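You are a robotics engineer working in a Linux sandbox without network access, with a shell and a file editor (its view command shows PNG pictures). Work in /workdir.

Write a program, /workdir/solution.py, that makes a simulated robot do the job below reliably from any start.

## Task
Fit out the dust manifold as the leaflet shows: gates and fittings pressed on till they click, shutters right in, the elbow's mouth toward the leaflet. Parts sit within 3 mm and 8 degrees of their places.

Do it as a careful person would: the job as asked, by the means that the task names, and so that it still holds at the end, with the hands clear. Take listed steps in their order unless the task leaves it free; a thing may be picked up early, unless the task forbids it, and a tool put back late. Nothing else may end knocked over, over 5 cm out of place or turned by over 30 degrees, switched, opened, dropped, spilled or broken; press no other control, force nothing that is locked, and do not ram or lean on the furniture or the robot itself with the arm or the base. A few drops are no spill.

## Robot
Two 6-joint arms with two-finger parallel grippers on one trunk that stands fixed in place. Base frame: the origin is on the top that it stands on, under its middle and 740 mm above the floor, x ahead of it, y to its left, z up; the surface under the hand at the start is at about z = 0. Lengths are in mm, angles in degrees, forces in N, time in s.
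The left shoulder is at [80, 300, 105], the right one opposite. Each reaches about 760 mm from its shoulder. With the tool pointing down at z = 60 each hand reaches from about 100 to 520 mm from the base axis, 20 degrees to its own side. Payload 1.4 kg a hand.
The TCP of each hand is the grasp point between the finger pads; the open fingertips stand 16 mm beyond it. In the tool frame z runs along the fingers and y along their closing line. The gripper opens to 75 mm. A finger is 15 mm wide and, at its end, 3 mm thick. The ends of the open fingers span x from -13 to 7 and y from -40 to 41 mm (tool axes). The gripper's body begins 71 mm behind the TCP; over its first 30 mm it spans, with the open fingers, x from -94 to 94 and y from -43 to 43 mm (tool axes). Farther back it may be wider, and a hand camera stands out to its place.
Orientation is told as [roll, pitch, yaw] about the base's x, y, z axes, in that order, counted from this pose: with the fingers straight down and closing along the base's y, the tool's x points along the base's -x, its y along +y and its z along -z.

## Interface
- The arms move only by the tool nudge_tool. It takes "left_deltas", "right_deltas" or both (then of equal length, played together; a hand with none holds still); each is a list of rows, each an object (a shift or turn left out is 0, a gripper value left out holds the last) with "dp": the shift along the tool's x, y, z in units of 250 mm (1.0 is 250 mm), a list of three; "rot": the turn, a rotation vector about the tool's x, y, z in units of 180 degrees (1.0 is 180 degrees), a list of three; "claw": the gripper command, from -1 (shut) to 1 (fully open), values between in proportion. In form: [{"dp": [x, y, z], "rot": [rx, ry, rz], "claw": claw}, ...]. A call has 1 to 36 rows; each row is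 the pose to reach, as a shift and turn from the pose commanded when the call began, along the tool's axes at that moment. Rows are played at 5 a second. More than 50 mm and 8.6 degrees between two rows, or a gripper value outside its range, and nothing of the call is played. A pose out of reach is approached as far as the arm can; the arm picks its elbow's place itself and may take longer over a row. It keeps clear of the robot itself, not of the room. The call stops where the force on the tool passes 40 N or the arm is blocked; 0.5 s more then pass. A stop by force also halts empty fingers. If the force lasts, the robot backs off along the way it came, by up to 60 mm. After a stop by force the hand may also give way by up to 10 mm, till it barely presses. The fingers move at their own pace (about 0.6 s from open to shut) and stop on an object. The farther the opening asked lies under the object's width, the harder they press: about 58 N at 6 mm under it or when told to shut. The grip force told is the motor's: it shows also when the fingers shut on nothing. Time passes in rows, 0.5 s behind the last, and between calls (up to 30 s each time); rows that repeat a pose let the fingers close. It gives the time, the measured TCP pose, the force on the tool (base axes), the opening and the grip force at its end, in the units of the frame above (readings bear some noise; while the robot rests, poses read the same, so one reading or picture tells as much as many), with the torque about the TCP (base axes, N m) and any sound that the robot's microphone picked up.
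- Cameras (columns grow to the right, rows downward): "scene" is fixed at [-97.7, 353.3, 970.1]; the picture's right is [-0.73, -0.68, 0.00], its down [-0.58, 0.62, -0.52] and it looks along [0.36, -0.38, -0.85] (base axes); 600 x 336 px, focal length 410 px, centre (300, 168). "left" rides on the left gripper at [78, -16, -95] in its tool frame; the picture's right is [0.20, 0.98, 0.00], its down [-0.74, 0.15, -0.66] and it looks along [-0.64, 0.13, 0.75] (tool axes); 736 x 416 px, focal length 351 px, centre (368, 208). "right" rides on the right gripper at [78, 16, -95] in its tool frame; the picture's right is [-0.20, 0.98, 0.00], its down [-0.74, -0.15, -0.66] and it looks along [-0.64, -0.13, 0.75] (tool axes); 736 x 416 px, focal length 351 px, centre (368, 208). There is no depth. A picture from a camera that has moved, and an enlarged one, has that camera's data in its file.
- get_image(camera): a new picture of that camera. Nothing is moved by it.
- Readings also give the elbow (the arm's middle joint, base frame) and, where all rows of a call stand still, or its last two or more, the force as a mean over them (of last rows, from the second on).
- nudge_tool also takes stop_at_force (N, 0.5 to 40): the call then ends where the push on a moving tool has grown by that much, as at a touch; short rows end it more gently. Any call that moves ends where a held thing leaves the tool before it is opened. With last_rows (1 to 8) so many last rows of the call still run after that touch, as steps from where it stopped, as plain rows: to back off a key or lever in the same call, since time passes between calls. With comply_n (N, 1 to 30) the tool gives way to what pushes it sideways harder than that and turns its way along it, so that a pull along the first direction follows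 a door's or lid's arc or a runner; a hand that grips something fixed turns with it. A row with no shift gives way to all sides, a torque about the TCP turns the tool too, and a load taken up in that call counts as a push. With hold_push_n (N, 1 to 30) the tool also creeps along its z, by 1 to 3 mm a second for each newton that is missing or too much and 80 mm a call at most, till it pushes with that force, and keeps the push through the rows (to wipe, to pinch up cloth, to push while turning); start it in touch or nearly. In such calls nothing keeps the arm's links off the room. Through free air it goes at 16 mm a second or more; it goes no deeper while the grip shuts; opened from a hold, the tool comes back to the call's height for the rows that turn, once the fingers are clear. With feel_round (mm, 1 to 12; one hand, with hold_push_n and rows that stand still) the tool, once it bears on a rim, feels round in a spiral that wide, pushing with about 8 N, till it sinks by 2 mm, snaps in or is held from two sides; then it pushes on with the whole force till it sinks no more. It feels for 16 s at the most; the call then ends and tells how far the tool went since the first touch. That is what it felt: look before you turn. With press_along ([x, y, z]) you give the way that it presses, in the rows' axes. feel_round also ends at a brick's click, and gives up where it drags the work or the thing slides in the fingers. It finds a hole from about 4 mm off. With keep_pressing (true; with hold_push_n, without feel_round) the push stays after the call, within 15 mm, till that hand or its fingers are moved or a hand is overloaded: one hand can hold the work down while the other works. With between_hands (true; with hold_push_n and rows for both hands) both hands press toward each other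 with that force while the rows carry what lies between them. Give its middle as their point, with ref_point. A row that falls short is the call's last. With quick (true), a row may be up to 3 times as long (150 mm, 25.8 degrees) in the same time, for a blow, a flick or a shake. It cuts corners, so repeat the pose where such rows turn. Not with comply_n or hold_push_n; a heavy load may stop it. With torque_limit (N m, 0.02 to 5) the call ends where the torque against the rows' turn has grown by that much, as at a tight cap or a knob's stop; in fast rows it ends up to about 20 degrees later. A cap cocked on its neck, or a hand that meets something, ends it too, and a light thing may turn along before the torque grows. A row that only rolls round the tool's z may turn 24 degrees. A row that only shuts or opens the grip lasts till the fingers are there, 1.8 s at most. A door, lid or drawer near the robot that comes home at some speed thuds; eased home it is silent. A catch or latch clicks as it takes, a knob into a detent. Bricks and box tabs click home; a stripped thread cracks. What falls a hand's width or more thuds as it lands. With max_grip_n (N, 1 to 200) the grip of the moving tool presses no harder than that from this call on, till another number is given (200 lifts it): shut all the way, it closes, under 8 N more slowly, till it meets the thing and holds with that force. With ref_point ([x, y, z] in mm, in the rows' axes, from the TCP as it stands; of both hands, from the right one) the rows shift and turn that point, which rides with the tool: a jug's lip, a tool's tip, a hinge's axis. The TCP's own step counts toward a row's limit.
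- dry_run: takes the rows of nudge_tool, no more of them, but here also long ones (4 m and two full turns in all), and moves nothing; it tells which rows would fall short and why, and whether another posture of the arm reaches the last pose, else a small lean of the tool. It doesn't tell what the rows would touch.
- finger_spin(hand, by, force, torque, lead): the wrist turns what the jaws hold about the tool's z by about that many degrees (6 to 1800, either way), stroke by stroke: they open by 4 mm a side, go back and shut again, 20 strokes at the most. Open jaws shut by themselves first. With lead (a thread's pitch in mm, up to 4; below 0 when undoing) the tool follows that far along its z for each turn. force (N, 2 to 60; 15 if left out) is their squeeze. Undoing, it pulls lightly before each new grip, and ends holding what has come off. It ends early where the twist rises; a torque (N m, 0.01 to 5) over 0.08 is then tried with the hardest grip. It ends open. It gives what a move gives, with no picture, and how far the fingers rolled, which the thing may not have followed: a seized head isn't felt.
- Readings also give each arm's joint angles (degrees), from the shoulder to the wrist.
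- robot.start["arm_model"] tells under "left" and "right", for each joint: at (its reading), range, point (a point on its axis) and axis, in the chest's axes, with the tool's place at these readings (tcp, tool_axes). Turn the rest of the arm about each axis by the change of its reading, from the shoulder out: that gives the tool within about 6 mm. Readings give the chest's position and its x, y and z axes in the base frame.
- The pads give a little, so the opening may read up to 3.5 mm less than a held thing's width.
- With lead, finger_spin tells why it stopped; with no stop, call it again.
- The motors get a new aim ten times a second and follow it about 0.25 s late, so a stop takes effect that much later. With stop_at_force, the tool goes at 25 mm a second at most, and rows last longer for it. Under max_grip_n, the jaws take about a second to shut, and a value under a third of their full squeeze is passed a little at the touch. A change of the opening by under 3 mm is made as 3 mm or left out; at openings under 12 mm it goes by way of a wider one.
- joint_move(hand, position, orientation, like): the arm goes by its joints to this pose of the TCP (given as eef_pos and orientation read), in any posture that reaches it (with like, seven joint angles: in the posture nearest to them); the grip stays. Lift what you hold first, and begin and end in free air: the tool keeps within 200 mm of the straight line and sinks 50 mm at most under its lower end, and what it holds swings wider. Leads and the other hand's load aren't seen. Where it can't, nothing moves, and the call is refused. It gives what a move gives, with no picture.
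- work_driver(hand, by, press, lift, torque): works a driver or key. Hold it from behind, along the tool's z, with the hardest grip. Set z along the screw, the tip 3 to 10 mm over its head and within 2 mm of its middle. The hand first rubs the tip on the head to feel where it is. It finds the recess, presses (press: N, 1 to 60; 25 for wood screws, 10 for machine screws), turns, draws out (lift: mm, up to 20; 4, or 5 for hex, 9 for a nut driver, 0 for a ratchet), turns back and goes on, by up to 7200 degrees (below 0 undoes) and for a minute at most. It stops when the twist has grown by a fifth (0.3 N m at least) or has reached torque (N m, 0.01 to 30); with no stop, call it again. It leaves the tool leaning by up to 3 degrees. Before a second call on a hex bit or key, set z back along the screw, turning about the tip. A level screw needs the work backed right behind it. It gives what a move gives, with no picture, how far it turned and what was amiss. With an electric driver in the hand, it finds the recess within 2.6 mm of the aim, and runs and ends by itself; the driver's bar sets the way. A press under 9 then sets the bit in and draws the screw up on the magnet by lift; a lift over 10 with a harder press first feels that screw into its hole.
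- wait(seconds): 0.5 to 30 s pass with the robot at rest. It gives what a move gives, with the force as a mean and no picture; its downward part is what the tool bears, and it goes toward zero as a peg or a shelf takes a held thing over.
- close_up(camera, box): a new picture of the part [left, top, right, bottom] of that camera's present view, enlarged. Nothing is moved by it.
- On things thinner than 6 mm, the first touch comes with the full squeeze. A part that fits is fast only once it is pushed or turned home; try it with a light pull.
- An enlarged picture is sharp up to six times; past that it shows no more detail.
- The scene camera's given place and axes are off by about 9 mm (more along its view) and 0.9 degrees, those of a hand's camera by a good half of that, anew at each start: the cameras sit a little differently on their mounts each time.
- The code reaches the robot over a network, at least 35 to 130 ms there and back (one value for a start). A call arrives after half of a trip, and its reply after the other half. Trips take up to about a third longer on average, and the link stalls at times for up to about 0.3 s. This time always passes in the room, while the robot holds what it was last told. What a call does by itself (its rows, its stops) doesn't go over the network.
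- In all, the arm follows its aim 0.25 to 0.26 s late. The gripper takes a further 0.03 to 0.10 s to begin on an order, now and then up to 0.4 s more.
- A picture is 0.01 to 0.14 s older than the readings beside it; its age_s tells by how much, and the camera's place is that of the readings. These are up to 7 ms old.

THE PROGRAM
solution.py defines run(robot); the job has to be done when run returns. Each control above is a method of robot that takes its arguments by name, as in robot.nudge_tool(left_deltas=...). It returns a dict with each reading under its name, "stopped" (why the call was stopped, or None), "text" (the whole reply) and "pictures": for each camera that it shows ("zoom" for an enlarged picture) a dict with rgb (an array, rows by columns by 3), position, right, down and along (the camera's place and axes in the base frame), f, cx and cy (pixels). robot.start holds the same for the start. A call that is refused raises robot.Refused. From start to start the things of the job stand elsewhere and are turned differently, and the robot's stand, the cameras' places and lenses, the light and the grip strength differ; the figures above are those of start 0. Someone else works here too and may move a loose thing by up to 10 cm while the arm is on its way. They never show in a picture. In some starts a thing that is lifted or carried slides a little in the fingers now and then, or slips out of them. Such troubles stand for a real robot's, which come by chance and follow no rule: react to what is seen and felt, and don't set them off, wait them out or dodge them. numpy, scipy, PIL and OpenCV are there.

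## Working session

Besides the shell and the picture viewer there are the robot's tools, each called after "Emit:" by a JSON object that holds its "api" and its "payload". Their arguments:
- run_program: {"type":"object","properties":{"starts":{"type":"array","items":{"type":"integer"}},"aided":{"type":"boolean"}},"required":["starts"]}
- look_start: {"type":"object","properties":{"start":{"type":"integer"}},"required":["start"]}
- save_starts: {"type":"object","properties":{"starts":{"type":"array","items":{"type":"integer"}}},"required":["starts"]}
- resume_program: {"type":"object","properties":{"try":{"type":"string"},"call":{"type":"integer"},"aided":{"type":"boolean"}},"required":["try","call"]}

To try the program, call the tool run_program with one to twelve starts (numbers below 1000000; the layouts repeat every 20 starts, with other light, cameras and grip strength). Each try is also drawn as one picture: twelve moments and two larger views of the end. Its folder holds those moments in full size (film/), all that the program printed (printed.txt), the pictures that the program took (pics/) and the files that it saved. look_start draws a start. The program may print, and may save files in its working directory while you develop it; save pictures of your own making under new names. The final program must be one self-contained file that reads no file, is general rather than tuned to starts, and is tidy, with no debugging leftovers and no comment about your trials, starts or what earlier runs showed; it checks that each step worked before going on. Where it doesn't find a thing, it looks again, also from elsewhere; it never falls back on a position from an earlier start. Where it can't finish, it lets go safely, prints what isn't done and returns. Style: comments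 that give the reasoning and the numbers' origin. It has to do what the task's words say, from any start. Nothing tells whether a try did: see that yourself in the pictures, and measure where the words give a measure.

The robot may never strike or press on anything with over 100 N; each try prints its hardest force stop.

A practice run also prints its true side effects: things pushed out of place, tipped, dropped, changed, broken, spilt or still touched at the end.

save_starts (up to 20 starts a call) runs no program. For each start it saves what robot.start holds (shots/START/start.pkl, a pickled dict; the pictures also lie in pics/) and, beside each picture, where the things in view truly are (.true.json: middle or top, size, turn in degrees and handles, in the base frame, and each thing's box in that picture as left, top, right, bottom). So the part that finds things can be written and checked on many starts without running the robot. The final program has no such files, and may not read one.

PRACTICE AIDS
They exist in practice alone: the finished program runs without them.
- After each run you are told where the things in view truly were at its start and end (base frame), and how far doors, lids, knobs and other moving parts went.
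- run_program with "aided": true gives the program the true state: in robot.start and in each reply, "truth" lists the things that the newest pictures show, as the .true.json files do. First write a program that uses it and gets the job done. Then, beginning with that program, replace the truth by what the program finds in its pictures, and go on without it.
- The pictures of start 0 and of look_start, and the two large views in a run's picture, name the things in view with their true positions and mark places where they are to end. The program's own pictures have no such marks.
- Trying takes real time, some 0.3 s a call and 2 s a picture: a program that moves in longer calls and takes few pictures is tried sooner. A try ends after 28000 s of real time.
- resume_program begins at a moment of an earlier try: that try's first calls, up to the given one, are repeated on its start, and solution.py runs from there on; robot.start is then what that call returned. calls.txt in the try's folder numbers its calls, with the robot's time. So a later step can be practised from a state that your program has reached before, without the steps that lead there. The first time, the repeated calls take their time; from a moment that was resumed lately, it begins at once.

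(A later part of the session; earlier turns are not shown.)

View /workdir/tmp/sc1.png

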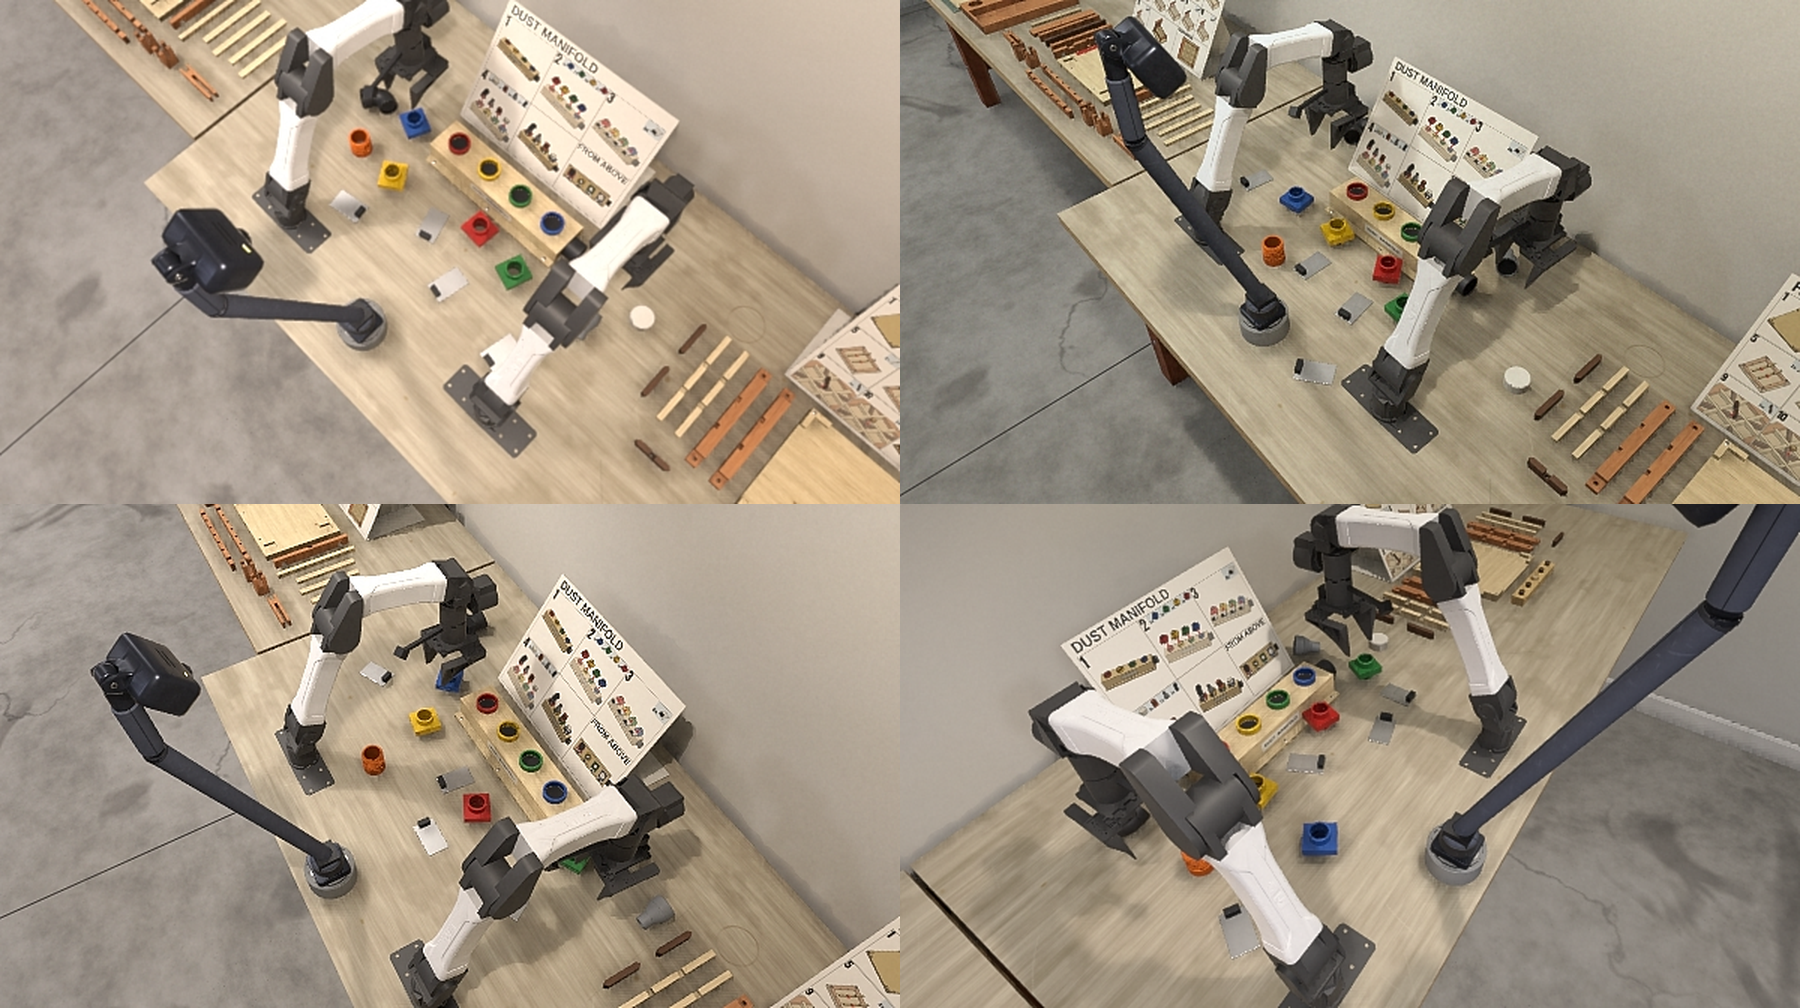

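View /workdir/tmp/sc2.png

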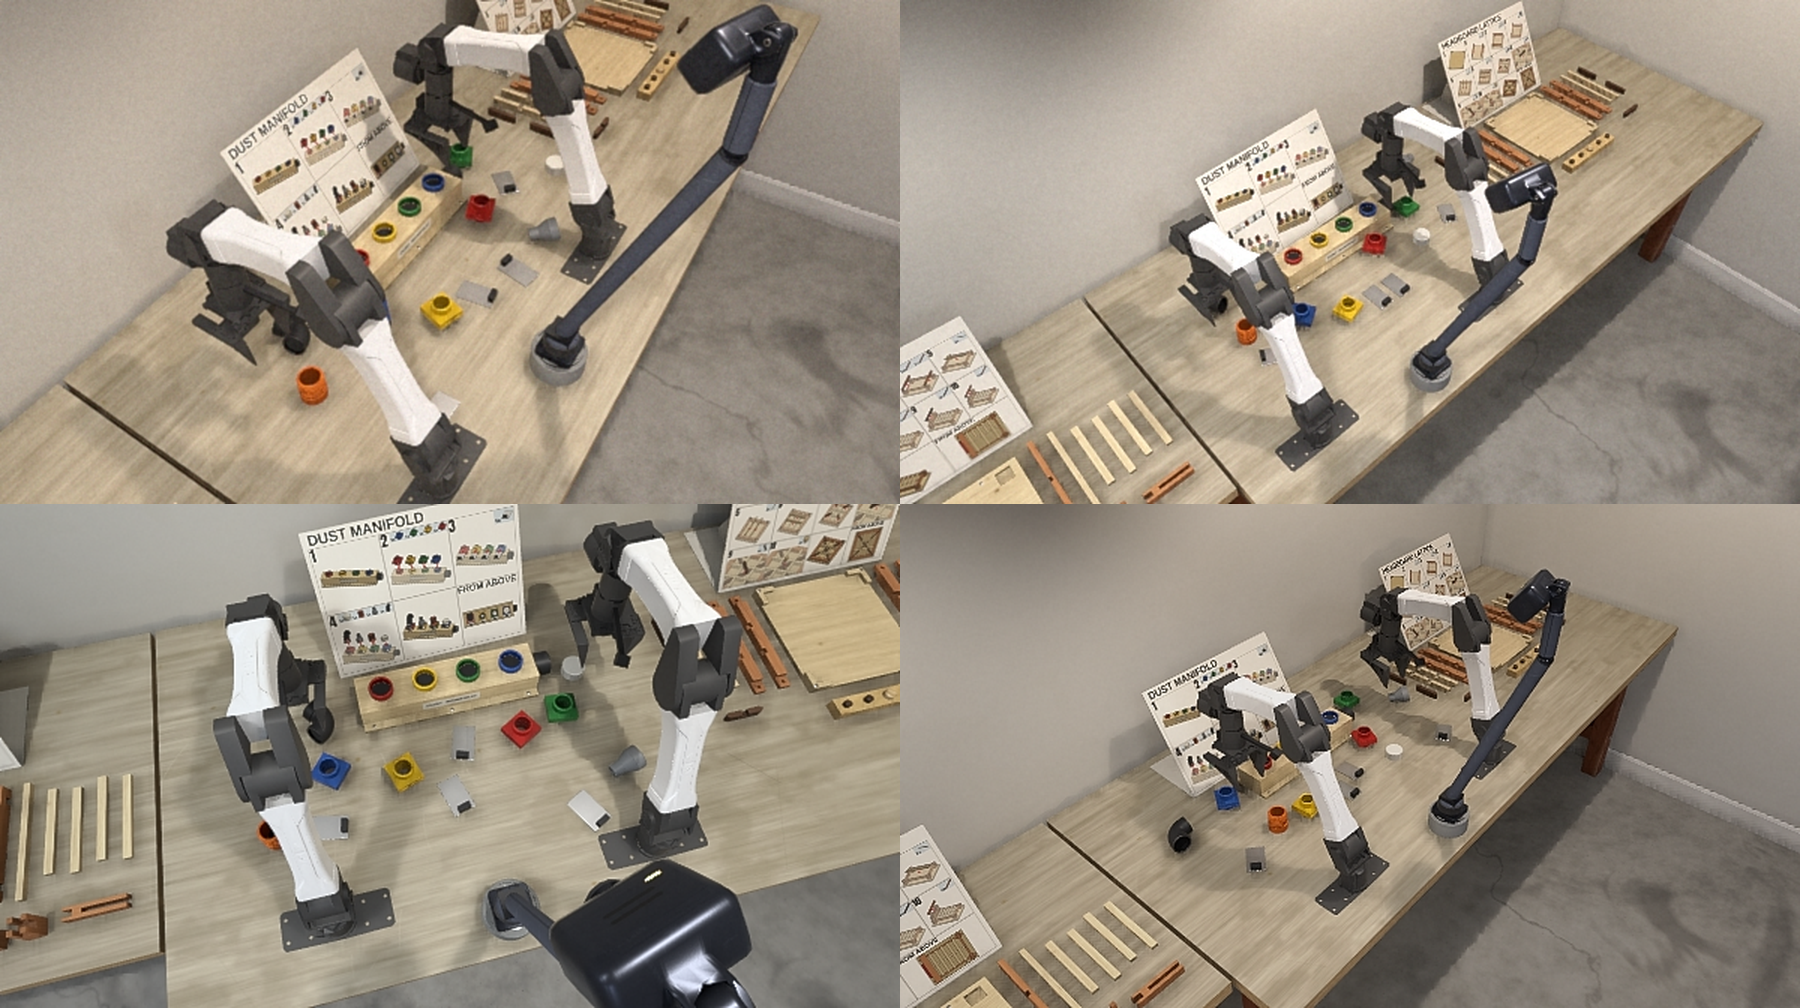

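```bash
cd /workdir; cat > solution.py <<'EOF'
import numpy as np
def run(robot):
    for box in ([195,0,355,115],[200,15,280,70],[250,10,330,65],[290,0,360,55],[210,60,280,115],[255,55,325,110],[295,45,365,100],[230,85,380,165],[200,140,330,220],[290,120,440,220]):
        r=robot.close_up(camera='scene',box=box)
        print(r.keys(), {k:(v.shape if k=='rgb' else v) for k,v in r['pictures']['zoom'].items()})
    print(r['text'])
    print([m for m in dir(robot) if not m.startswith('_')])
EOF
```

```text
(no output)
```

Emit:
{"api": "run_program", "payload": {"starts": [10], "aided": true}}

```text
start 10: the program ran to its end; ended at 1 s after 10 calls; force stops 0; side effects: none; picture: runs/003_start10/film.png
truly, at the start (base frame, mm): gate shutter middle [237.0, 38.0, 10.0], turned -75.0 degrees; gate shutter middle [343.0, -4.0, 10.0], turned -107.0 degrees; gate shutter middle [231.0, 289.0, 10.0], turned -11.0 degrees; gate shutter middle [146.0, -204.0, 10.0], turned -63.0 degrees; red blast gate middle [334.0, -121.0, 25.0], turned -151.0 degrees; black elbow middle [449.0, 268.0, 23.0], turned -86.0 degrees; yellow blast gate middle [300.0, 127.0, 25.0], turned -72.0 degrees; grey reducer middle [215.0, -300.0, 21.0], turned 106.0 degrees; green blast gate middle [362.0, -215.0, 25.0], turned -8.0 degrees; ribbed hose cuff middle [236.0, 386.0, 27.0], turned 166.0 degrees; blue blast gate middle [336.0, 266.0, 25.0], turned 142.0 degrees; blanking cap middle [454.0, -275.0, 12.0], turned 11.0 degrees; pointed infill middle [380.0, -496.0, 10.0], turned 0.0 degrees; pointed infill middle [500.0, -496.0, 10.0], turned 0.0 degrees; under bar middle [438.0, -546.0, 10.0], turned 0.0 degrees; under bar middle [438.0, -590.0, 10.0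], turned 0.0 degrees
truly, at the end (base frame, mm): gate shutter middle [237.0, 38.0, 10.0], turned -75.0 degrees; gate shutter middle [343.0, -4.0, 10.0], turned -107.0 degrees; gate shutter middle [231.0, 289.0, 10.0], turned -11.0 degrees; gate shutter middle [146.0, -204.0, 10.0], turned -63.0 degrees; red blast gate middle [334.0, -121.0, 25.0], turned -151.0 degrees; black elbow middle [449.0, 268.0, 23.0], turned -86.0 degrees; yellow blast gate middle [300.0, 127.0, 25.0], turned -72.0 degrees; grey reducer middle [215.0, -300.0, 21.0], turned 106.0 degrees; green blast gate middle [362.0, -215.0, 25.0], turned -8.0 degrees; ribbed hose cuff middle [236.0, 386.0, 27.0], turned 166.0 degrees; blue blast gate middle [336.0, 266.0, 25.0], turned 142.0 degrees; blanking cap middle [454.0, -275.0, 12.0], turned 11.0 degrees; pointed infill middle [380.0, -496.0, 10.0], turned 0.0 degrees; pointed infill middle [500.0, -496.0, 10.0], turned 0.0 degrees; under bar middle [438.0, -546.0, 10.0], turned 0.0 degrees; under bar middle [438.0, -590.0, 10.0], turned 0.0 degrees
ts own', 'truth', 'pictures']) {'position': array([-120.7,  143. , 1019.7]), 'right': array([-0.2491, -0.9685,  0.    ]), 'down': array([-0.8868,  0.2281, -0.402 ]), 'along': array([ 0.3893, -0.1001, -0.9156]), 'f': 2254.0, 'cx': 147.3, 'cy': 1026.3, 'age_s': 0.03, 'rgb': (336, 600, 3)}
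dict_keys(['stopped', 'text', '6.11 times; it has an f, cx and cy of its own', 'truth', 'pictures']) {'position': array([-120.7,  143. , 1019.7]), 'right': array([-0.2491, -0.9685,  0.    ]), 'down': array([-0.8868,  0.2281, -0.402 ]), 'along': array([ 0.3893, -0.1001, -0.9156]), 'f': 2254.0, 'cx': 636.0, 'cy': 659.8, 'age_s': 0.03, 'rgb': (336, 600, 3)}
dict_keys(['stopped', 'text', '6.11 times; it has an f, cx and cy of its own', 'truth', 'pictures']) {'position': array([-120.7,  143. , 1019.7]), 'right': array([-0.2491, -0.9685,  0.    ]), 'down': array([-0.8868,  0.2281, -0.402 ]), 'along': array([ 0.3893, -0.1001, -0.9156]), 'f': 2254.0, 'cx': 361.1, 'cy': 690.3, 'age_s': 0.03, 'rgb': (336, 600, 3)}
dict_keys(['stopped', 'text', '6.11 times; it has an f, cx and cy of its own', 'truth', 'pictures']) {'position': array([-120.7,  143. , 1019.7]), 'right': array([-0.2491, -0.9685,  0.    ]), 'down': array([-0.8868,  0.2281, -0.402 ]), 'along': array([ 0.3893, -0.1001, -0.9156]), 'f': 2254.0, 'cx': 116.7, 'cy': 751.4, 'age_s': 0.039, 'rgb': (336, 600, 3)}
dict_keys(['stopped', 'text', '4.00 times; it has an f, cx and cy of its own', 'truth', 'pictures']) {'position': array([-120.7,  143. , 1019.7]), 'right': array([-0.2491, -0.9685,  0.    ]), 'down': array([-0.8868,  0.2281, -0.402 ]), 'along': array([ 0.3893, -0.1001, -0.9156]), 'f': 1475.8, 'cx': 280.0, 'cy': 340.0, 'age_s': 0.026, 'rgb': (336, 600, 3)}
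dict_keys(['stopped', 'text', '4.20 times; it has an f, cx and cy of its own', 'truth', 'pictures']) {'position': array([-120.7,  143. , 1019.7]), 'right': array([-0.2491, -0.9685,  0.    ]), 'down': array([-0.8868,  0.2281, -0.402 ]), 'along': array([ 0.3893, -0.1001, -0.9156]), 'f': 1549.6, 'cx': 447.0, 'cy': 117.6, 'age_s': 0.015, 'rgb': (336, 600, 3)}
dict_keys(['stopped', 'text', '3.36 times; it has an f, cx and cy of its own', 'truth', 'pictures']) {'position': array([-120.7,  143. , 1019.7]), 'right': array([-0.2491, -0.9685,  0.    ]), 'down': array([-0.8868,  0.2281, -0.402 ]), 'along': array([ 0.3893, -0.1001, -0.9156]), 'f': 1239.7, 'cx': 81.6, 'cy': 161.3, 'age_s': 0.035, 'rgb': (336, 600, 3)}
3.36 times; it has an f, cx and cy of its own
['Refused', 'start']
```

```bash
cd /workdir; ls runs/003_start10 runs/003_start10/pics; cat runs/003_start10/calls.txt; cat > mont.py <<'EOF'
import sys
from PIL import Image, ImageDraw
def mont(files,out,cols=3,w=None):
    ims=[Image.open(f).convert('RGB') for f in files]
    if w: ims=[i.resize((w,int(i.height*w/i.width)),Image.LANCZOS) for i in ims]
    W=max(i.width for i in ims);H=max(i.height for i in ims)
    rows=(len(ims)+cols-1)//cols
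    M=Image.new('RGB',(W*min(cols,len(ims)),H*rows))
    for k,(i,f) in enumerate(zip(ims,files)):
        ImageDraw.Draw(i).text((2,2),f.split('/')[-1],fill=(255,0,255))
        M.paste(i,((k%cols)*W,(k//cols)*H))
    M.save(out)
if __name__=='__main__':
    mont(sys.argv[4:],sys.argv[1],int(sys.argv[2]),int(sys.argv[3]) or None)
EOF
python3 mont.py tmp/m.png 3 0 $(ls runs/003_start10/pics/*zoom*.png | tail -9)
```

```text
runs/003_start10:
calls.txt
film
film.png
pics
printed.txt
solution.py

runs/003_start10/pics:
000_left.json
000_left.png
000_right.json
000_right.png
000_scene.json
000_scene.png
001_zoom.json
001_zoom.png
002_zoom.json
002_zoom.png
003_zoom.json
003_zoom.png
004_zoom.json
004_zoom.png
005_zoom.json
005_zoom.png
006_zoom.json
006_zoom.png
007_zoom.json
007_zoom.png
008_zoom.json
008_zoom.png
009_zoom.json
009_zoom.png
010_zoom.json
010_zoom.png
1 0.1 s close_up
2 0.2 s close_up
3 0.3 s close_up
4 0.4 s close_up
5 0.5 s close_up
6 0.6 s close_up
7 0.7 s close_up
8 0.8 s close_up
9 0.9 s close_up
10 1.1 s close_up
```

View /workdir/tmp/m.png

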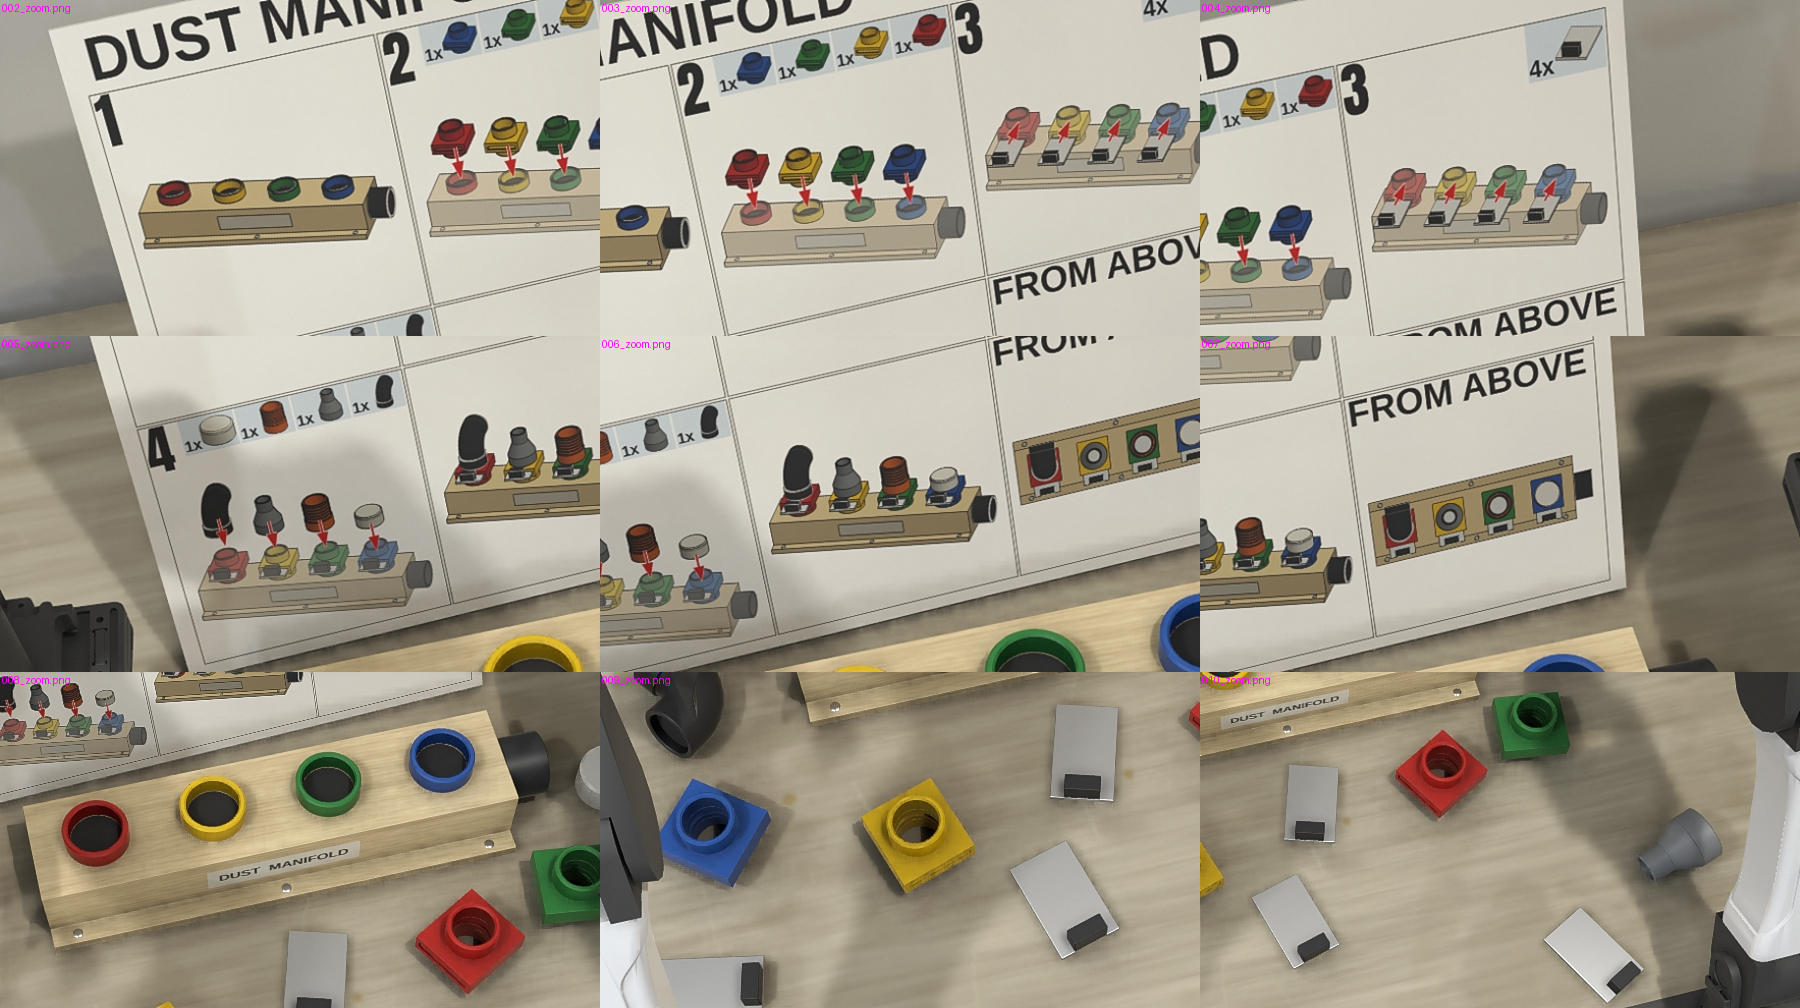

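View /workdir/runs/003_start10/film.png

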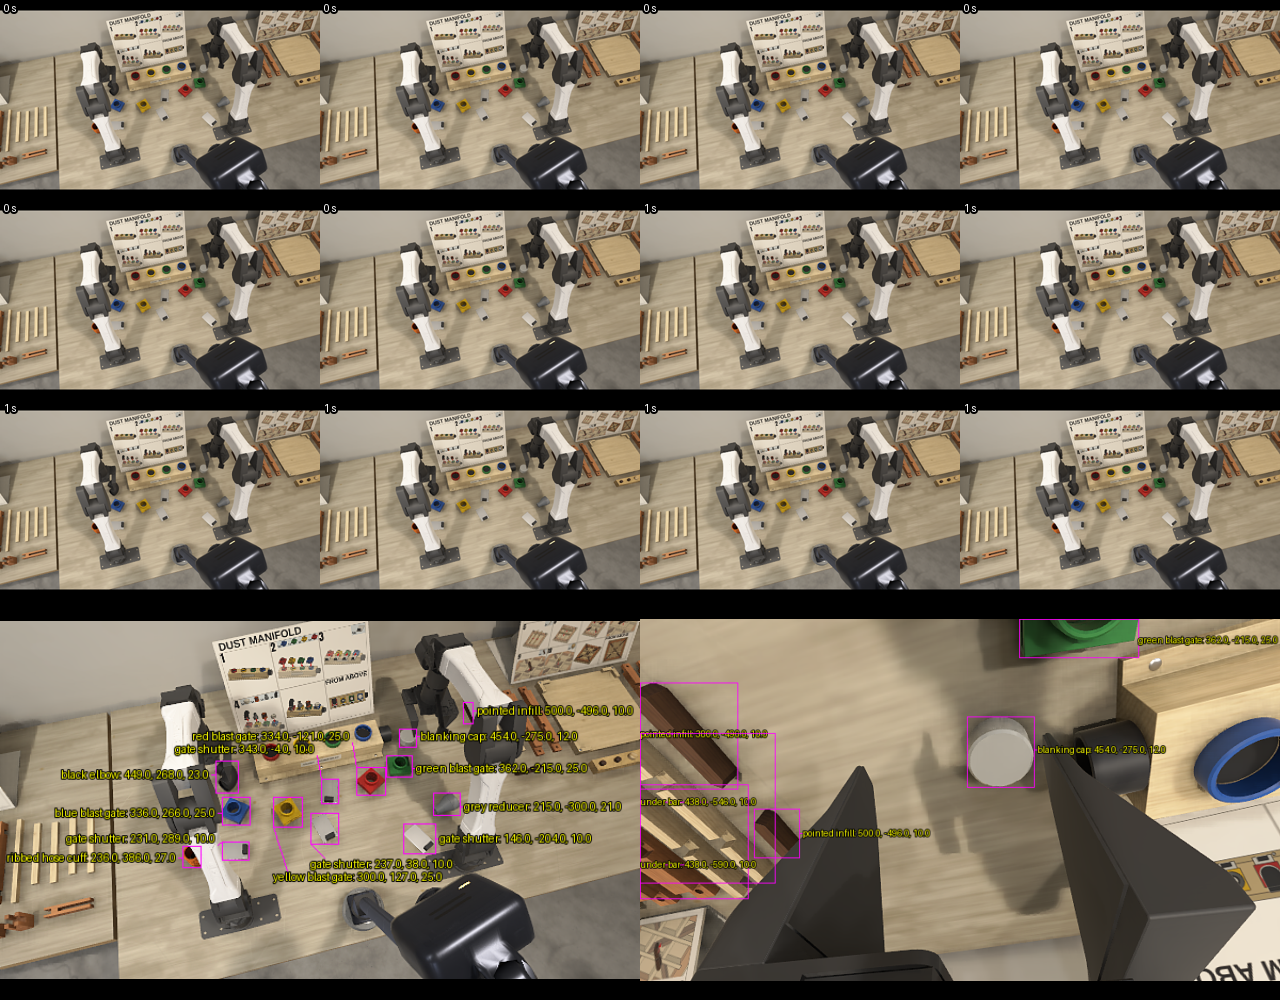

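```bash
cd /workdir; ls -la runs/003_start10/film; python3 -c "
import json
for s in range(20):
    for c in ['scene','left','right']:
        d=json.load(open(f'shots/{s}/pics/000_{c}.true.json'))
        ks=set()
        for t in d['things']: ks|=set(t.keys())
        L=[t for t in d['things'] if t['name']=='leaflet']
        if c=='scene': print(s,list(d.keys()),ks,[(t['centre'],t['yaw']) for t in L])
"
```

```text
total 3704
drwxr-xr-x 2 agent agent   4096 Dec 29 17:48 .
drwxr-xr-x 4 agent agent   4096 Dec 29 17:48 ..
-rw-r--r-- 1 agent agent 313644 Jan  1  1970 00_0s.png
-rw-r--r-- 1 agent agent 313644 Jan  1  1970 01_0s.png
-rw-r--r-- 1 agent agent 313644 Jan  1  1970 02_0s.png
-rw-r--r-- 1 agent agent 313644 Jan  1  1970 03_0s.png
-rw-r--r-- 1 agent agent 313644 Jan  1  1970 04_0s.png
-rw-r--r-- 1 agent agent 313644 Jan  1  1970 05_0s.png
-rw-r--r-- 1 agent agent 313565 Jan  1  1970 06_1s.png
-rw-r--r-- 1 agent agent 313565 Jan  1  1970 07_1s.png
-rw-r--r-- 1 agent agent 313565 Jan  1  1970 08_1s.png
-rw-r--r-- 1 agent agent 313565 Jan  1  1970 09_1s.png
-rw-r--r-- 1 agent agent 313565 Jan  1  1970 10_1s.png
-rw-r--r-- 1 agent agent 313565 Jan  1  1970 11_1s.png
0 ['time_s', 'things'] {'box', 'size', 'name', 'yaw', 'centre', 'foot_top_z', 'tilt'} [([611.0, -88.0, 133.0], -90.0)]
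1 ['time_s', 'things'] {'box', 'size', 'name', 'yaw', 'centre', 'foot_top_z', 'tilt'} [([656.0, -70.0, 133.0], -89.0)]
2 ['time_s', 'things'] {'box', 'size', 'name', 'yaw', 'centre', 'foot_top_z', 'tilt'} []
3 ['time_s', 'things'] {'box', 'size', 'name', 'yaw', 'centre', 'foot_top_z', 'tilt'} []
4 ['time_s', 'things'] {'box', 'size', 'name', 'yaw', 'centre', 'foot_top_z', 'tilt'} []
5 ['time_s', 'things'] {'box', 'size', 'name', 'yaw', 'centre', 'foot_top_z', 'tilt'} [([552.0, 55.0, 133.0], -90.0)]
6 ['time_s', 'things'] {'box', 'size', 'name', 'yaw', 'centre', 'foot_top_z', 'tilt'} []
7 ['time_s', 'things'] {'box', 'size', 'name', 'yaw', 'centre', 'foot_top_z', 'tilt'} [([656.0, -45.0, 133.0], -88.0)]
8 ['time_s', 'things'] {'box', 'size', 'name', 'yaw', 'centre', 'foot_top_z', 'tilt'} [([612.0, -118.0, 133.0], -88.0)]
9 ['time_s', 'things'] {'box', 'size', 'name', 'yaw', 'centre', 'foot_top_z', 'tilt'} [([648.0, -53.0, 133.0], -86.0)]
10 ['time_s', 'things'] {'box', 'size', 'name', 'yaw', 'centre', 'foot_top_z', 'tilt'} []
11 ['time_s', 'things'] {'box', 'size', 'name', 'yaw', 'centre', 'foot_top_z', 'tilt'} []
12 ['time_s', 'things'] {'box', 'size', 'name', 'yaw', 'centre', 'foot_top_z', 'tilt'} [([641.0, -218.0, 133.0], -91.0)]
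13 ['time_s', 'things'] {'box', 'size', 'name', 'yaw', 'centre', 'foot_top_z', 'tilt'} [([658.0, -154.0, 133.0], -92.0)]
14 ['time_s', 'things'] {'box', 'size', 'name', 'yaw', 'centre', 'foot_top_z', 'tilt'} [([669.0, -100.0, 133.0], -90.0)]
15 ['time_s', 'things'] {'box', 'size', 'name', 'yaw', 'centre', 'foot_top_z', 'tilt'} []
16 ['time_s', 'things'] {'box', 'size', 'name', 'yaw', 'centre', 'foot_top_z', 'tilt'} [([656.0, -259.0, 133.0], -87.0)]
17 ['time_s', 'things'] {'box', 'size', 'name', 'yaw', 'centre', 'foot_top_z', 'tilt'} [([652.0, -139.0, 133.0], -94.0)]
18 ['time_s', 'things'] {'box', 'size', 'name', 'yaw', 'centre', 'foot_top_z', 'tilt'} []
19 ['time_s', 'things'] {'box', 'size', 'name', 'yaw', 'centre', 'foot_top_z', 'tilt'} []
```

```bash
cd /workdir; cat > tmp/k0.py <<'EOF'
import pickle,numpy as np
from scipy.spatial.transform import Rotation as Ro
np.set_printoptions(precision=3,suppress=True,linewidth=160)
for s in (0,5,9):
  d=pickle.load(open(f'shots/{s}/start.pkl','rb'))
  for h in ('left','right'):
    m=d['arm_model'][h]
    P=np.array(m['point']);A=np.array(m['axis']);at=np.array(m['at']);tcp=np.array(m['tcp']);R=np.array(m['tool_axes']).T
    tgt=np.array([0,0,0,90,90,90,0.])
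    for i in range(7):
        if not A[i].any(): continue
        r=Ro.from_rotvec(A[i]/np.linalg.norm(A[i])*np.radians(tgt[i]-at[i])).as_matrix()
        for j in range(i+1,7):
            P[j]=P[i]+r@(P[j]-P[i]);A[j]=r@A[j]
        tcp=P[i]+r@(tcp-P[i]);R=r@R
    print(s,h,at,d['chest position']);print(np.c_[P,A]);print(tcp,R.ravel())
    p=d[h];Rt=np.array(m['tool_axes']).T
    print('cam',Rt.T@(p['position']-np.array(m['tcp'])-d['chest position']),Rt.T@p['right'],Rt.T@p['down'],Rt.T@p['along'],p['f'])
for s in range(20):
  d=pickle.load(open(f'shots/{s}/start.pkl','rb'))
  o=[]
  for h in ('left','right'):
    m=d['arm_model'][h];p=d[h];Rt=np.array(m['tool_axes']).T
    o+=[Rt.T@(p['position']-np.array(m['tcp'])-d['chest position']),Rt.T@p['along'],p['f'],d[h+'_eef_pos']]
  print(s,*o)
EOF
python3 tmp/k0.py
```

```text
0 left [ 0.61 25.06  0.   76.73 78.76 89.22  0.86] [-0.1, 0.1, 105.0]
[[ 60.    300.    -40.9     0.      0.     -1.   ]
 [ 80.001 300.013   0.      0.      1.      0.   ]
 [ 80.001 300.013   0.      0.      0.      0.   ]
 [ 79.965 300.009 264.04    0.      1.      0.   ]
 [324.983 299.994 324.07    0.      1.      0.   ]
 [364.498 300.007 250.046   1.     -0.      0.   ]
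 [325.038 299.963 214.762  -0.     -0.      1.   ]]
[281.012 300.026  83.713] [-1. -0.  0.  0.  1.  0. -0.  0. -1.]Traceback (most recent call last):
  File "/workdir/tmp/k0.py", line 17, in <module>
    p=d[h];Rt=np.array(m['tool_axes']).T
      ~^^^
KeyError: 'left'
```

```bash
cd /workdir; sed -i "s/p=d\[h\]/p=d['pictures'][h]/" tmp/k0.py; python3 tmp/k0.py
```

```text
0 left [ 0.61 25.06  0.   76.73 78.76 89.22  0.86] [-0.1, 0.1, 105.0]
[[ 60.    300.    -40.9     0.      0.     -1.   ]
 [ 80.001 300.013   0.      0.      1.      0.   ]
 [ 80.001 300.013   0.      0.      0.      0.   ]
 [ 79.965 300.009 264.04    0.      1.      0.   ]
 [324.983 299.994 324.07    0.      1.      0.   ]
 [364.498 300.007 250.046   1.     -0.      0.   ]
 [325.038 299.963 214.762  -0.     -0.      1.   ]]
[281.012 300.026  83.713] [-1. -0.  0.  0.  1.  0. -0.  0. -1.]
cam [ 77.59  -16.242 -95.148] [ 0.202  0.979 -0.001] [-0.738  0.152 -0.657] [-0.643  0.133  0.754] 351.1
0 right [ 0.59 25.89  0.   73.72 81.27 89.11  1.02] [-0.1, 0.1, 105.0]
[[  60.    -300.     -40.9      0.       0.       1.   ]
 [  80.001 -300.006   -0.      -0.       1.       0.   ]
 [  80.001 -300.006   -0.       0.       0.       0.   ]
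 [  79.941 -300.004  263.967   -0.       1.      -0.   ]
 [ 324.969 -299.996  324.015   -0.       1.      -0.   ]
 [ 364.512 -299.991  250.014   -1.      -0.      -0.   ]
 [ 324.953 -300.027  214.698    0.       0.      -1.   ]]
[ 280.979 -299.971   83.679] [-1. -0.  0. -0.  1.  0. -0.  0. -1.]
cam [ 77.51   15.494 -95.287] [-0.204  0.979 -0.001] [-0.738 -0.154 -0.657] [-0.643 -0.133  0.754] 351.1
5 left [ 0.66 25.12  0.   75.18 80.13 89.1   1.12] [0.0, 0.1, 104.8]
[[ 60.    300.    -40.9     0.      0.     -1.   ]
 [ 80.002 299.93    0.     -0.      1.      0.   ]
 [ 80.002 299.93    0.      0.      0.      0.   ]
 [ 79.913 300.019 264.035  -0.      1.      0.   ]
 [324.954 300.019 324.015  -0.      1.      0.   ]
 [364.513 300.068 250.01    1.      0.      0.   ]
 [324.98  300.064 214.708   0.     -0.      1.   ]]
[280.984 300.063  83.744] [-1. -0. -0. -0.  1.  0. -0.  0. -1.]
cam [ 77.766 -16.345 -95.056] [0.201 0.98  0.001] [-0.739  0.152 -0.657] [-0.643  0.132  0.754] 351.1
5 right [ 0.58 25.65  0.   73.12 82.41 89.15  1.1 ] [0.0, 0.1, 104.8]
[[  60.    -300.     -40.9      0.       0.       1.   ]
 [  80.001 -300.002   -0.      -0.       1.       0.   ]
 [  80.001 -300.002   -0.       0.       0.       0.   ]
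 [  80.019 -299.968  264.026   -0.       1.       0.   ]
 [ 324.941 -299.912  324.071   -0.       1.       0.   ]
 [ 364.475 -299.996  250.07    -1.      -0.       0.   ]
 [ 324.997 -300.014  214.746    0.      -0.      -1.   ]]
[ 281.002 -300.028   83.785] [-1.  0.  0.  0.  1. -0. -0. -0. -1.]
cam [ 77.235  15.791 -95.296] [-0.205  0.979  0.   ] [-0.738 -0.154 -0.657] [-0.643 -0.135  0.754] 351.1
9 left [ 0.55 25.2   0.   76.64 78.73 89.08  1.07] [0.1, 0.1, 105.1]
[[ 60.    300.    -40.9     0.      0.     -1.   ]
 [ 80.001 299.992   0.      0.      1.      0.   ]
 [ 80.001 299.992   0.      0.      0.      0.   ]
 [ 79.99  299.982 264.023   0.      1.      0.   ]
 [324.993 300.003 324.07    0.      1.      0.   ]
 [364.434 299.974 250.059   1.     -0.      0.   ]
 [324.987 299.959 214.76   -0.     -0.      1.   ]]
[281.005 299.948  83.786] [-1.  0.  0.  0.  1.  0. -0. -0. -1.]
cam [ 77.906 -16.12  -94.662] [0.202 0.979 0.   ] [-0.739  0.153 -0.656] [-0.642  0.132  0.755] 351.1
9 right [ 0.54 25.95  0.   73.64 81.31 89.14  0.95] [0.1, 0.1, 105.1]
[[  60.    -300.     -40.9      0.       0.       1.   ]
 [  80.001 -299.989    0.       0.       1.       0.   ]
 [  80.001 -299.989    0.       0.       0.       0.   ]
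 [  79.977 -299.974  264.008    0.       1.      -0.   ]
 [ 325.007 -299.945  324.068    0.       1.      -0.   ]
 [ 364.475 -300.006  250.079   -1.       0.      -0.   ]
 [ 324.929 -299.959  214.749    0.       0.      -1.   ]]
[ 280.999 -300.02    83.718] [-1.  0.  0.  0.  1.  0. -0.  0. -1.]
cam [ 77.232  16.361 -95.155] [-0.204  0.979  0.001] [-0.739 -0.153 -0.656] [-0.642 -0.134  0.755] 351.1
0 [ 77.59  -16.242 -95.148] [-0.643  0.133  0.754] 351.1 [397.5, 293.4, 113.0] [ 77.51   15.494 -95.287] [-0.643 -0.133  0.754] 351.1 [399.1, -293.1, 121.3]
1 [ 78.052 -15.989 -94.978] [-0.643  0.132  0.754] 351.1 [396.8, 293.2, 113.1] [ 77.513  16.577 -95.48 ] [-0.644 -0.134  0.754] 351.1 [397.7, -293.3, 121.4]
2 [ 77.686 -16.319 -95.097] [-0.643  0.133  0.755] 351.1 [398.4, 293.4, 112.8] [ 78.495  15.665 -95.085] [-0.643 -0.134  0.754] 351.1 [397.8, -294.7, 121.0]
3 [ 77.985 -16.147 -94.742] [-0.644  0.134  0.753] 351.1 [397.4, 293.3, 112.3] [ 77.439  15.645 -95.093] [-0.644 -0.133  0.754] 351.1 [399.2, -294.4, 121.0]
4 [ 77.786 -16.424 -95.037] [-0.643  0.134  0.754] 351.1 [398.4, 294.0, 112.1] [ 78.606  15.908 -95.483] [-0.643 -0.133  0.755] 351.1 [398.2, -293.3, 120.9]
5 [ 77.766 -16.345 -95.056] [-0.643  0.132  0.754] 351.1 [398.0, 292.6, 119.4] [ 77.235  15.791 -95.296] [-0.643 -0.135  0.754] 351.1 [396.7, -293.2, 125.7]
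6 [ 77.875 -16.267 -95.101] [-0.643  0.133  0.754] 351.1 [398.3, 293.1, 113.3] [ 78.625  15.413 -95.393] [-0.643 -0.133  0.754] 351.1 [398.6, -294.5, 122.1]
7 [ 77.97  -16.021 -94.872] [-0.643  0.134  0.754] 351.1 [396.5, 293.8, 106.7] [ 78.368  16.445 -95.215] [-0.643 -0.133  0.754] 351.1 [398.3, -293.8, 120.7]
8 [ 77.871 -16.278 -94.94 ] [-0.642  0.133  0.755] 351.1 [398.6, 293.7, 112.7] [ 76.998  16.345 -94.962] [-0.642 -0.133  0.755] 351.1 [397.7, -293.8, 121.8]
9 [ 77.906 -16.12  -94.662] [-0.642  0.132  0.755] 351.1 [398.0, 293.2, 112.6] [ 77.232  16.361 -95.155] [-0.642 -0.134  0.755] 351.1 [399.5, -293.7, 121.3]
10 [ 77.681 -16.12  -94.855] [-0.643  0.133  0.754] 351.1 [397.8, 293.0, 106.5] [ 77.477  15.596 -95.114] [-0.644 -0.133  0.753] 351.1 [397.8, -293.9, 121.9]
11 [ 77.794 -16.193 -94.905] [-0.642  0.132  0.755] 351.1 [398.2, 293.7, 118.6] [ 77.175  15.712 -95.212] [-0.642 -0.135  0.755] 351.1 [398.7, -293.6, 128.1]
12 [ 77.932 -16.029 -94.843] [-0.642  0.134  0.755] 351.1 [398.4, 293.4, 112.6] [ 77.494  16.589 -95.057] [-0.643 -0.132  0.755] 351.1 [398.5, -293.2, 121.4]
13 [ 78.129 -16.199 -95.142] [-0.644  0.135  0.753] 351.1 [398.6, 293.1, 113.3] [ 78.46   16.545 -95.34 ] [-0.645 -0.131  0.753] 351.1 [398.6, -293.1, 121.2]
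14 [ 78.041 -16.036 -95.035] [-0.642  0.133  0.755] 351.1 [397.1, 293.7, 113.1] [ 77.385  15.328 -95.429] [-0.642 -0.133  0.755] 351.1 [398.9, -294.4, 121.5]
15 [ 77.784 -16.119 -95.042] [-0.642  0.134  0.755] 351.1 [398.8, 292.8, 112.9] [ 78.118  15.461 -95.464] [-0.642 -0.132  0.755] 351.1 [399.3, -293.6, 121.4]
16 [ 77.956 -16.427 -94.879] [-0.643  0.132  0.754] 351.1 [399.3, 293.2, 110.2] [ 78.177  16.625 -94.939] [-0.643 -0.134  0.754] 351.1 [399.7, -293.9, 127.0]
17 [ 77.923 -15.982 -94.942] [-0.643  0.135  0.754] 351.1 [398.1, 293.0, 118.2] [ 77.234  16.028 -95.211] [-0.643 -0.132  0.755] 351.1 [396.2, -294.1, 125.5]
18 [ 77.822 -16.329 -95.004] [-0.644  0.132  0.754] 351.1 [398.4, 293.0, 113.3] [ 78.299  15.951 -95.03 ] [-0.644 -0.134  0.754] 351.1 [398.2, -293.8, 121.8]
19 [ 78.04  -15.835 -94.784] [-0.643  0.132  0.754] 351.1 [397.8, 293.3, 112.5] [ 77.279  16.607 -95.274] [-0.644 -0.134  0.754] 351.1 [398.1, -293.6, 121.1]
```

```bash
cd /workdir; mkdir -p src exp; cat > src/kin.py <<'EOF'
import numpy as np
from scipy.spatial.transform import Rotation

def rx(a):
    c, s = np.cos(np.radians(a)), np.sin(np.radians(a))
    return np.array([[1, 0, 0], [0, c, -s], [0, s, c]])
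def ry(a):
    c, s = np.cos(np.radians(a)), np.sin(np.radians(a))
    return np.array([[c, 0, s], [0, 1, 0], [-s, 0, c]])
def rz(a):
    c, s = np.cos(np.radians(a)), np.sin(np.radians(a))
    return np.array([[c, -s, 0], [s, c, 0], [0, 0, 1]])
def pose(R=None, p=None):
    T = np.eye(4)
    if R is not None: T[:3, :3] = R
    if p is not None: T[:3, 3] = p
    return T
def inv(T):
    return pose(T[:3, :3].T, -T[:3, :3].T @ T[:3, 3])
def rotvec(R):
    return np.degrees(Rotation.from_matrix(R).as_rotvec())
def rotmat(v):
    return Rotation.from_rotvec(np.radians(v)).as_matrix()
DOWN = np.diag([-1.0, 1.0, -1.0])
def from_rpy(o): return rz(o[2]) @ ry(o[1]) @ rx(o[0]) @ DOWN
def to_rpy(R): return Rotation.from_matrix(R @ DOWN).as_euler('xyz', degrees=True)
SIDE = {'left': 1, 'right': -1}
def joints_of(hand, q):
    s = SIDE[hand]
    return np.array([-s * q[0], q[1], q[3], q[4], s * (q[5] - 90), s * q[6]])
def joints_to(hand, a):
    s = SIDE[hand]
    return [-s * a[0], a[1], 0.0, a[2], a[3], s * a[4] + 90, s * a[5]]
def chain(hand, a):
    R = rz(a[0]); base = np.array([60.0, 300.0 * SIDE[hand], 105.0])
    sh = base + R @ [20, 0, 0]
    el = sh + R @ ry(a[1]) @ [0, 0, 264]
    wr = el + R @ ry(a[1] + a[2] - 90) @ [245, 0, 60]
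    R4 = R @ ry(a[1] + a[2] + a[3] - 180)
    w = wr + R4 @ [0, 0, -74]
    R5 = R4 @ rx(a[4])
    Rt = R5 @ rz(a[5]) @ DOWN
    pts = [base, sh, el, wr, w, w]
    axes = [np.array([0, 0, 1.0]), R[:, 1], R[:, 1], R[:, 1], R4[:, 0], R5[:, 2]]
    return pose(Rt, w + Rt @ [44, 0, 166.3]), np.array(pts), np.array(axes)
def fk(hand, a): return chain(hand, a)[0]
def limits(hand):
    lo = np.array([-148 if hand == 'right' else -173, -88, 2, -88, -88, -118.0])
    hi = np.array([173 if hand == 'right' else 148, 118, 175, 88, 88, 118.0])
    return lo, hi
def ik(hand, T):
    Rt = T[:3, :3]
    w = T[:3, 3] - Rt @ [44, 0, 166.3] - [60, 300 * SIDE[hand], 105]
    a1 = np.degrees(np.arctan2(w[1], w[0]))
    M = rz(-a1) @ Rt @ DOWN
    a5 = np.degrees(np.arcsin(np.clip(-M[1, 2], -1, 1)))
    ph = np.degrees(np.arctan2(M[0, 2], M[2, 2]))
    a6 = np.degrees(np.arctan2(M[1, 0], M[1, 1]))
    r = np.hypot(w[0], w[1]) - 20 + 74 * np.sin(np.radians(ph))
    z = w[2] + 74 * np.cos(np.radians(ph))
    L1, L2 = 264.0, np.hypot(245, 60)
    c = (r * r + z * z - L1 * L1 - L2 * L2) / (2 * L1 * L2)
    if abs(c) > 1: return None
    b = np.arccos(c)
    a2 = np.degrees(np.arctan2(r, z) - np.arctan2(L2 * np.sin(b), L1 + L2 * np.cos(b)))
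    a3 = np.degrees(b + np.arctan2(60, 245))
    return np.array([a1, a2, a3, ph + 180 - a2 - a3, a5, a6])
def tool(p, heading=0, tilt=0, roll=0):
    return pose(rz(heading) @ ry(-tilt) @ rz(roll) @ DOWN, p)
EOF
cat > src/dev.py <<'EOF'
import pickle as _pickle, time as _time, os as _os
class Rec:
    """development only: logs every call and reply"""
    def __init__(s, robot):
        s._r = robot; s.start = robot.start; s.Refused = robot.Refused; s.n = 0
        s.f = open('log.pkl', 'wb'); s.put('start', {}, robot.start)
    def put(s, name, kw, r):
        r = dict(r)
        if 'pictures' in r:
            import cv2
            r['pictures'] = {c: dict(p, rgb=cv2.imencode('.png', p['rgb'])[1].tobytes()) for c, p in r['pictures'].items()}
        _pickle.dump((s.n, name, kw, r), s.f); s.f.flush()
    def note(s, tag, **kw):
        _pickle.dump((s.n, 'note:' + tag, kw, {}), s.f); s.f.flush()
    def __getattr__(s, name):
        fn = getattr(s._r, name)
        def call(**kw):
            s.n += 1
            r = fn(**kw); s.put(name, kw, r); return r
        return call
EOF
cat > lib.py <<'EOF'
import pickle,cv2,numpy as np,glob,sys
sys.path.insert(0,'/workdir/src')
np.set_printoptions(precision=2,suppress=True,linewidth=170)
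def load(run,decode=True):
    f=glob.glob(f'/workdir/runs/{run}*/**/log.pkl',recursive=True)[0]
    out=[]
    with open(f,'rb') as h:
        while True:
            try: e=pickle.load(h)
            except EOFError: break
            if decode:
              for p in e[3].get('pictures',{}).values():
                p['rgb']=cv2.imdecode(np.frombuffer(p['rgb'],np.uint8),1)
            out.append(e)
    return out
EOF
cat > exp/e1.py <<'EOF'
def read(r,h): return pose(from_rpy(r[h+'_orientation']), r[h+'_eef_pos'])
def rows(A,B,claw=None,hold=0):
    D=inv(A)@B; v=rotvec(D[:3,:3]); n=int(max(1,np.ceil(np.linalg.norm(D[:3,3])/35),np.ceil(np.linalg.norm(v)/7)))
    o=[{'dp':list(map(float,D[:3,3]*k/n/250)),'rot':list(map(float,v*k/n/180))} for k in list(range(1,n+1))+[n]*hold]
    if claw is not None:
        for x in o:x['claw']=claw
    return o
def run(robot):
    robot=Rec(robot)
    np.set_printoptions(precision=2,suppress=True,linewidth=170)
    for h in ('left','right'):
        s=SIDE[h]
        T=tool([330,250*s,200],0,10)
        t=_time.time()
        r=robot.joint_move(hand=h,position=list(map(float,T[:3,3])),orientation=list(map(float,to_rpy(T[:3,:3]))))
        print(_time.time()-t,r['text'], list(r.get('pictures',{})))
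        print('cmd',ik(h,T),'read',joints_of(h,r[h+'_joint angles']))
        print(fk(h,joints_of(h,r[h+'_joint angles']))-read(r,h))
        C=T
        for d in [(0,0,1),(0,0,1),(0,0,1),(0,0,2),(0,0,5),(0,0,-1),(0,0,-1),(0,0,-2),(0,0,-2),(0,0,-4),(0,0,-4),(0,0,-4),(0,0,-4),(0,1,0),(0,1,0),(0,2,0),(0,4,0),(0,-2,0),(0,-2,0),(0,-2,0),(0,-2,0),(0,-4,0),(2,0,0),(2,0,0),(4,0,0),(-2,0,0),(-2,0,0),(-4,0,0),(-4,0,0),(0,0,0),(0,0,0)]:
            N=pose(None,d)@C
            t=_time.time()
            r=robot.nudge_tool(**{h+'_deltas':rows(C,N)})
            C=N
            print(d,'%.2f'%(_time.time()-t),r['time_s'],r[h+'_eef_pos'],r[h+'_orientation'],joints_of(h,r[h+'_joint angles'])-ik(h,C),r[h+'_wrist_force'],list(r.get('pictures',{})))
        print(r['text'])
    t=_time.time()
    r=robot.get_image(camera='left');print(_time.time()-t,r['text'])
    r=robot.dry_run(left_deltas=[{'dp':[-1,0,0]}]);print(r['text'])
    robot.close_up(camera='scene',box=[170,40,290,130])
    robot.close_up(camera='scene',box=[360,10,480,100])
    print(_os.getcwd(),_os.listdir('.'))
EOF
cat src/kin.py src/dev.py exp/e1.py > solution.py
```

```text
(no output)
```

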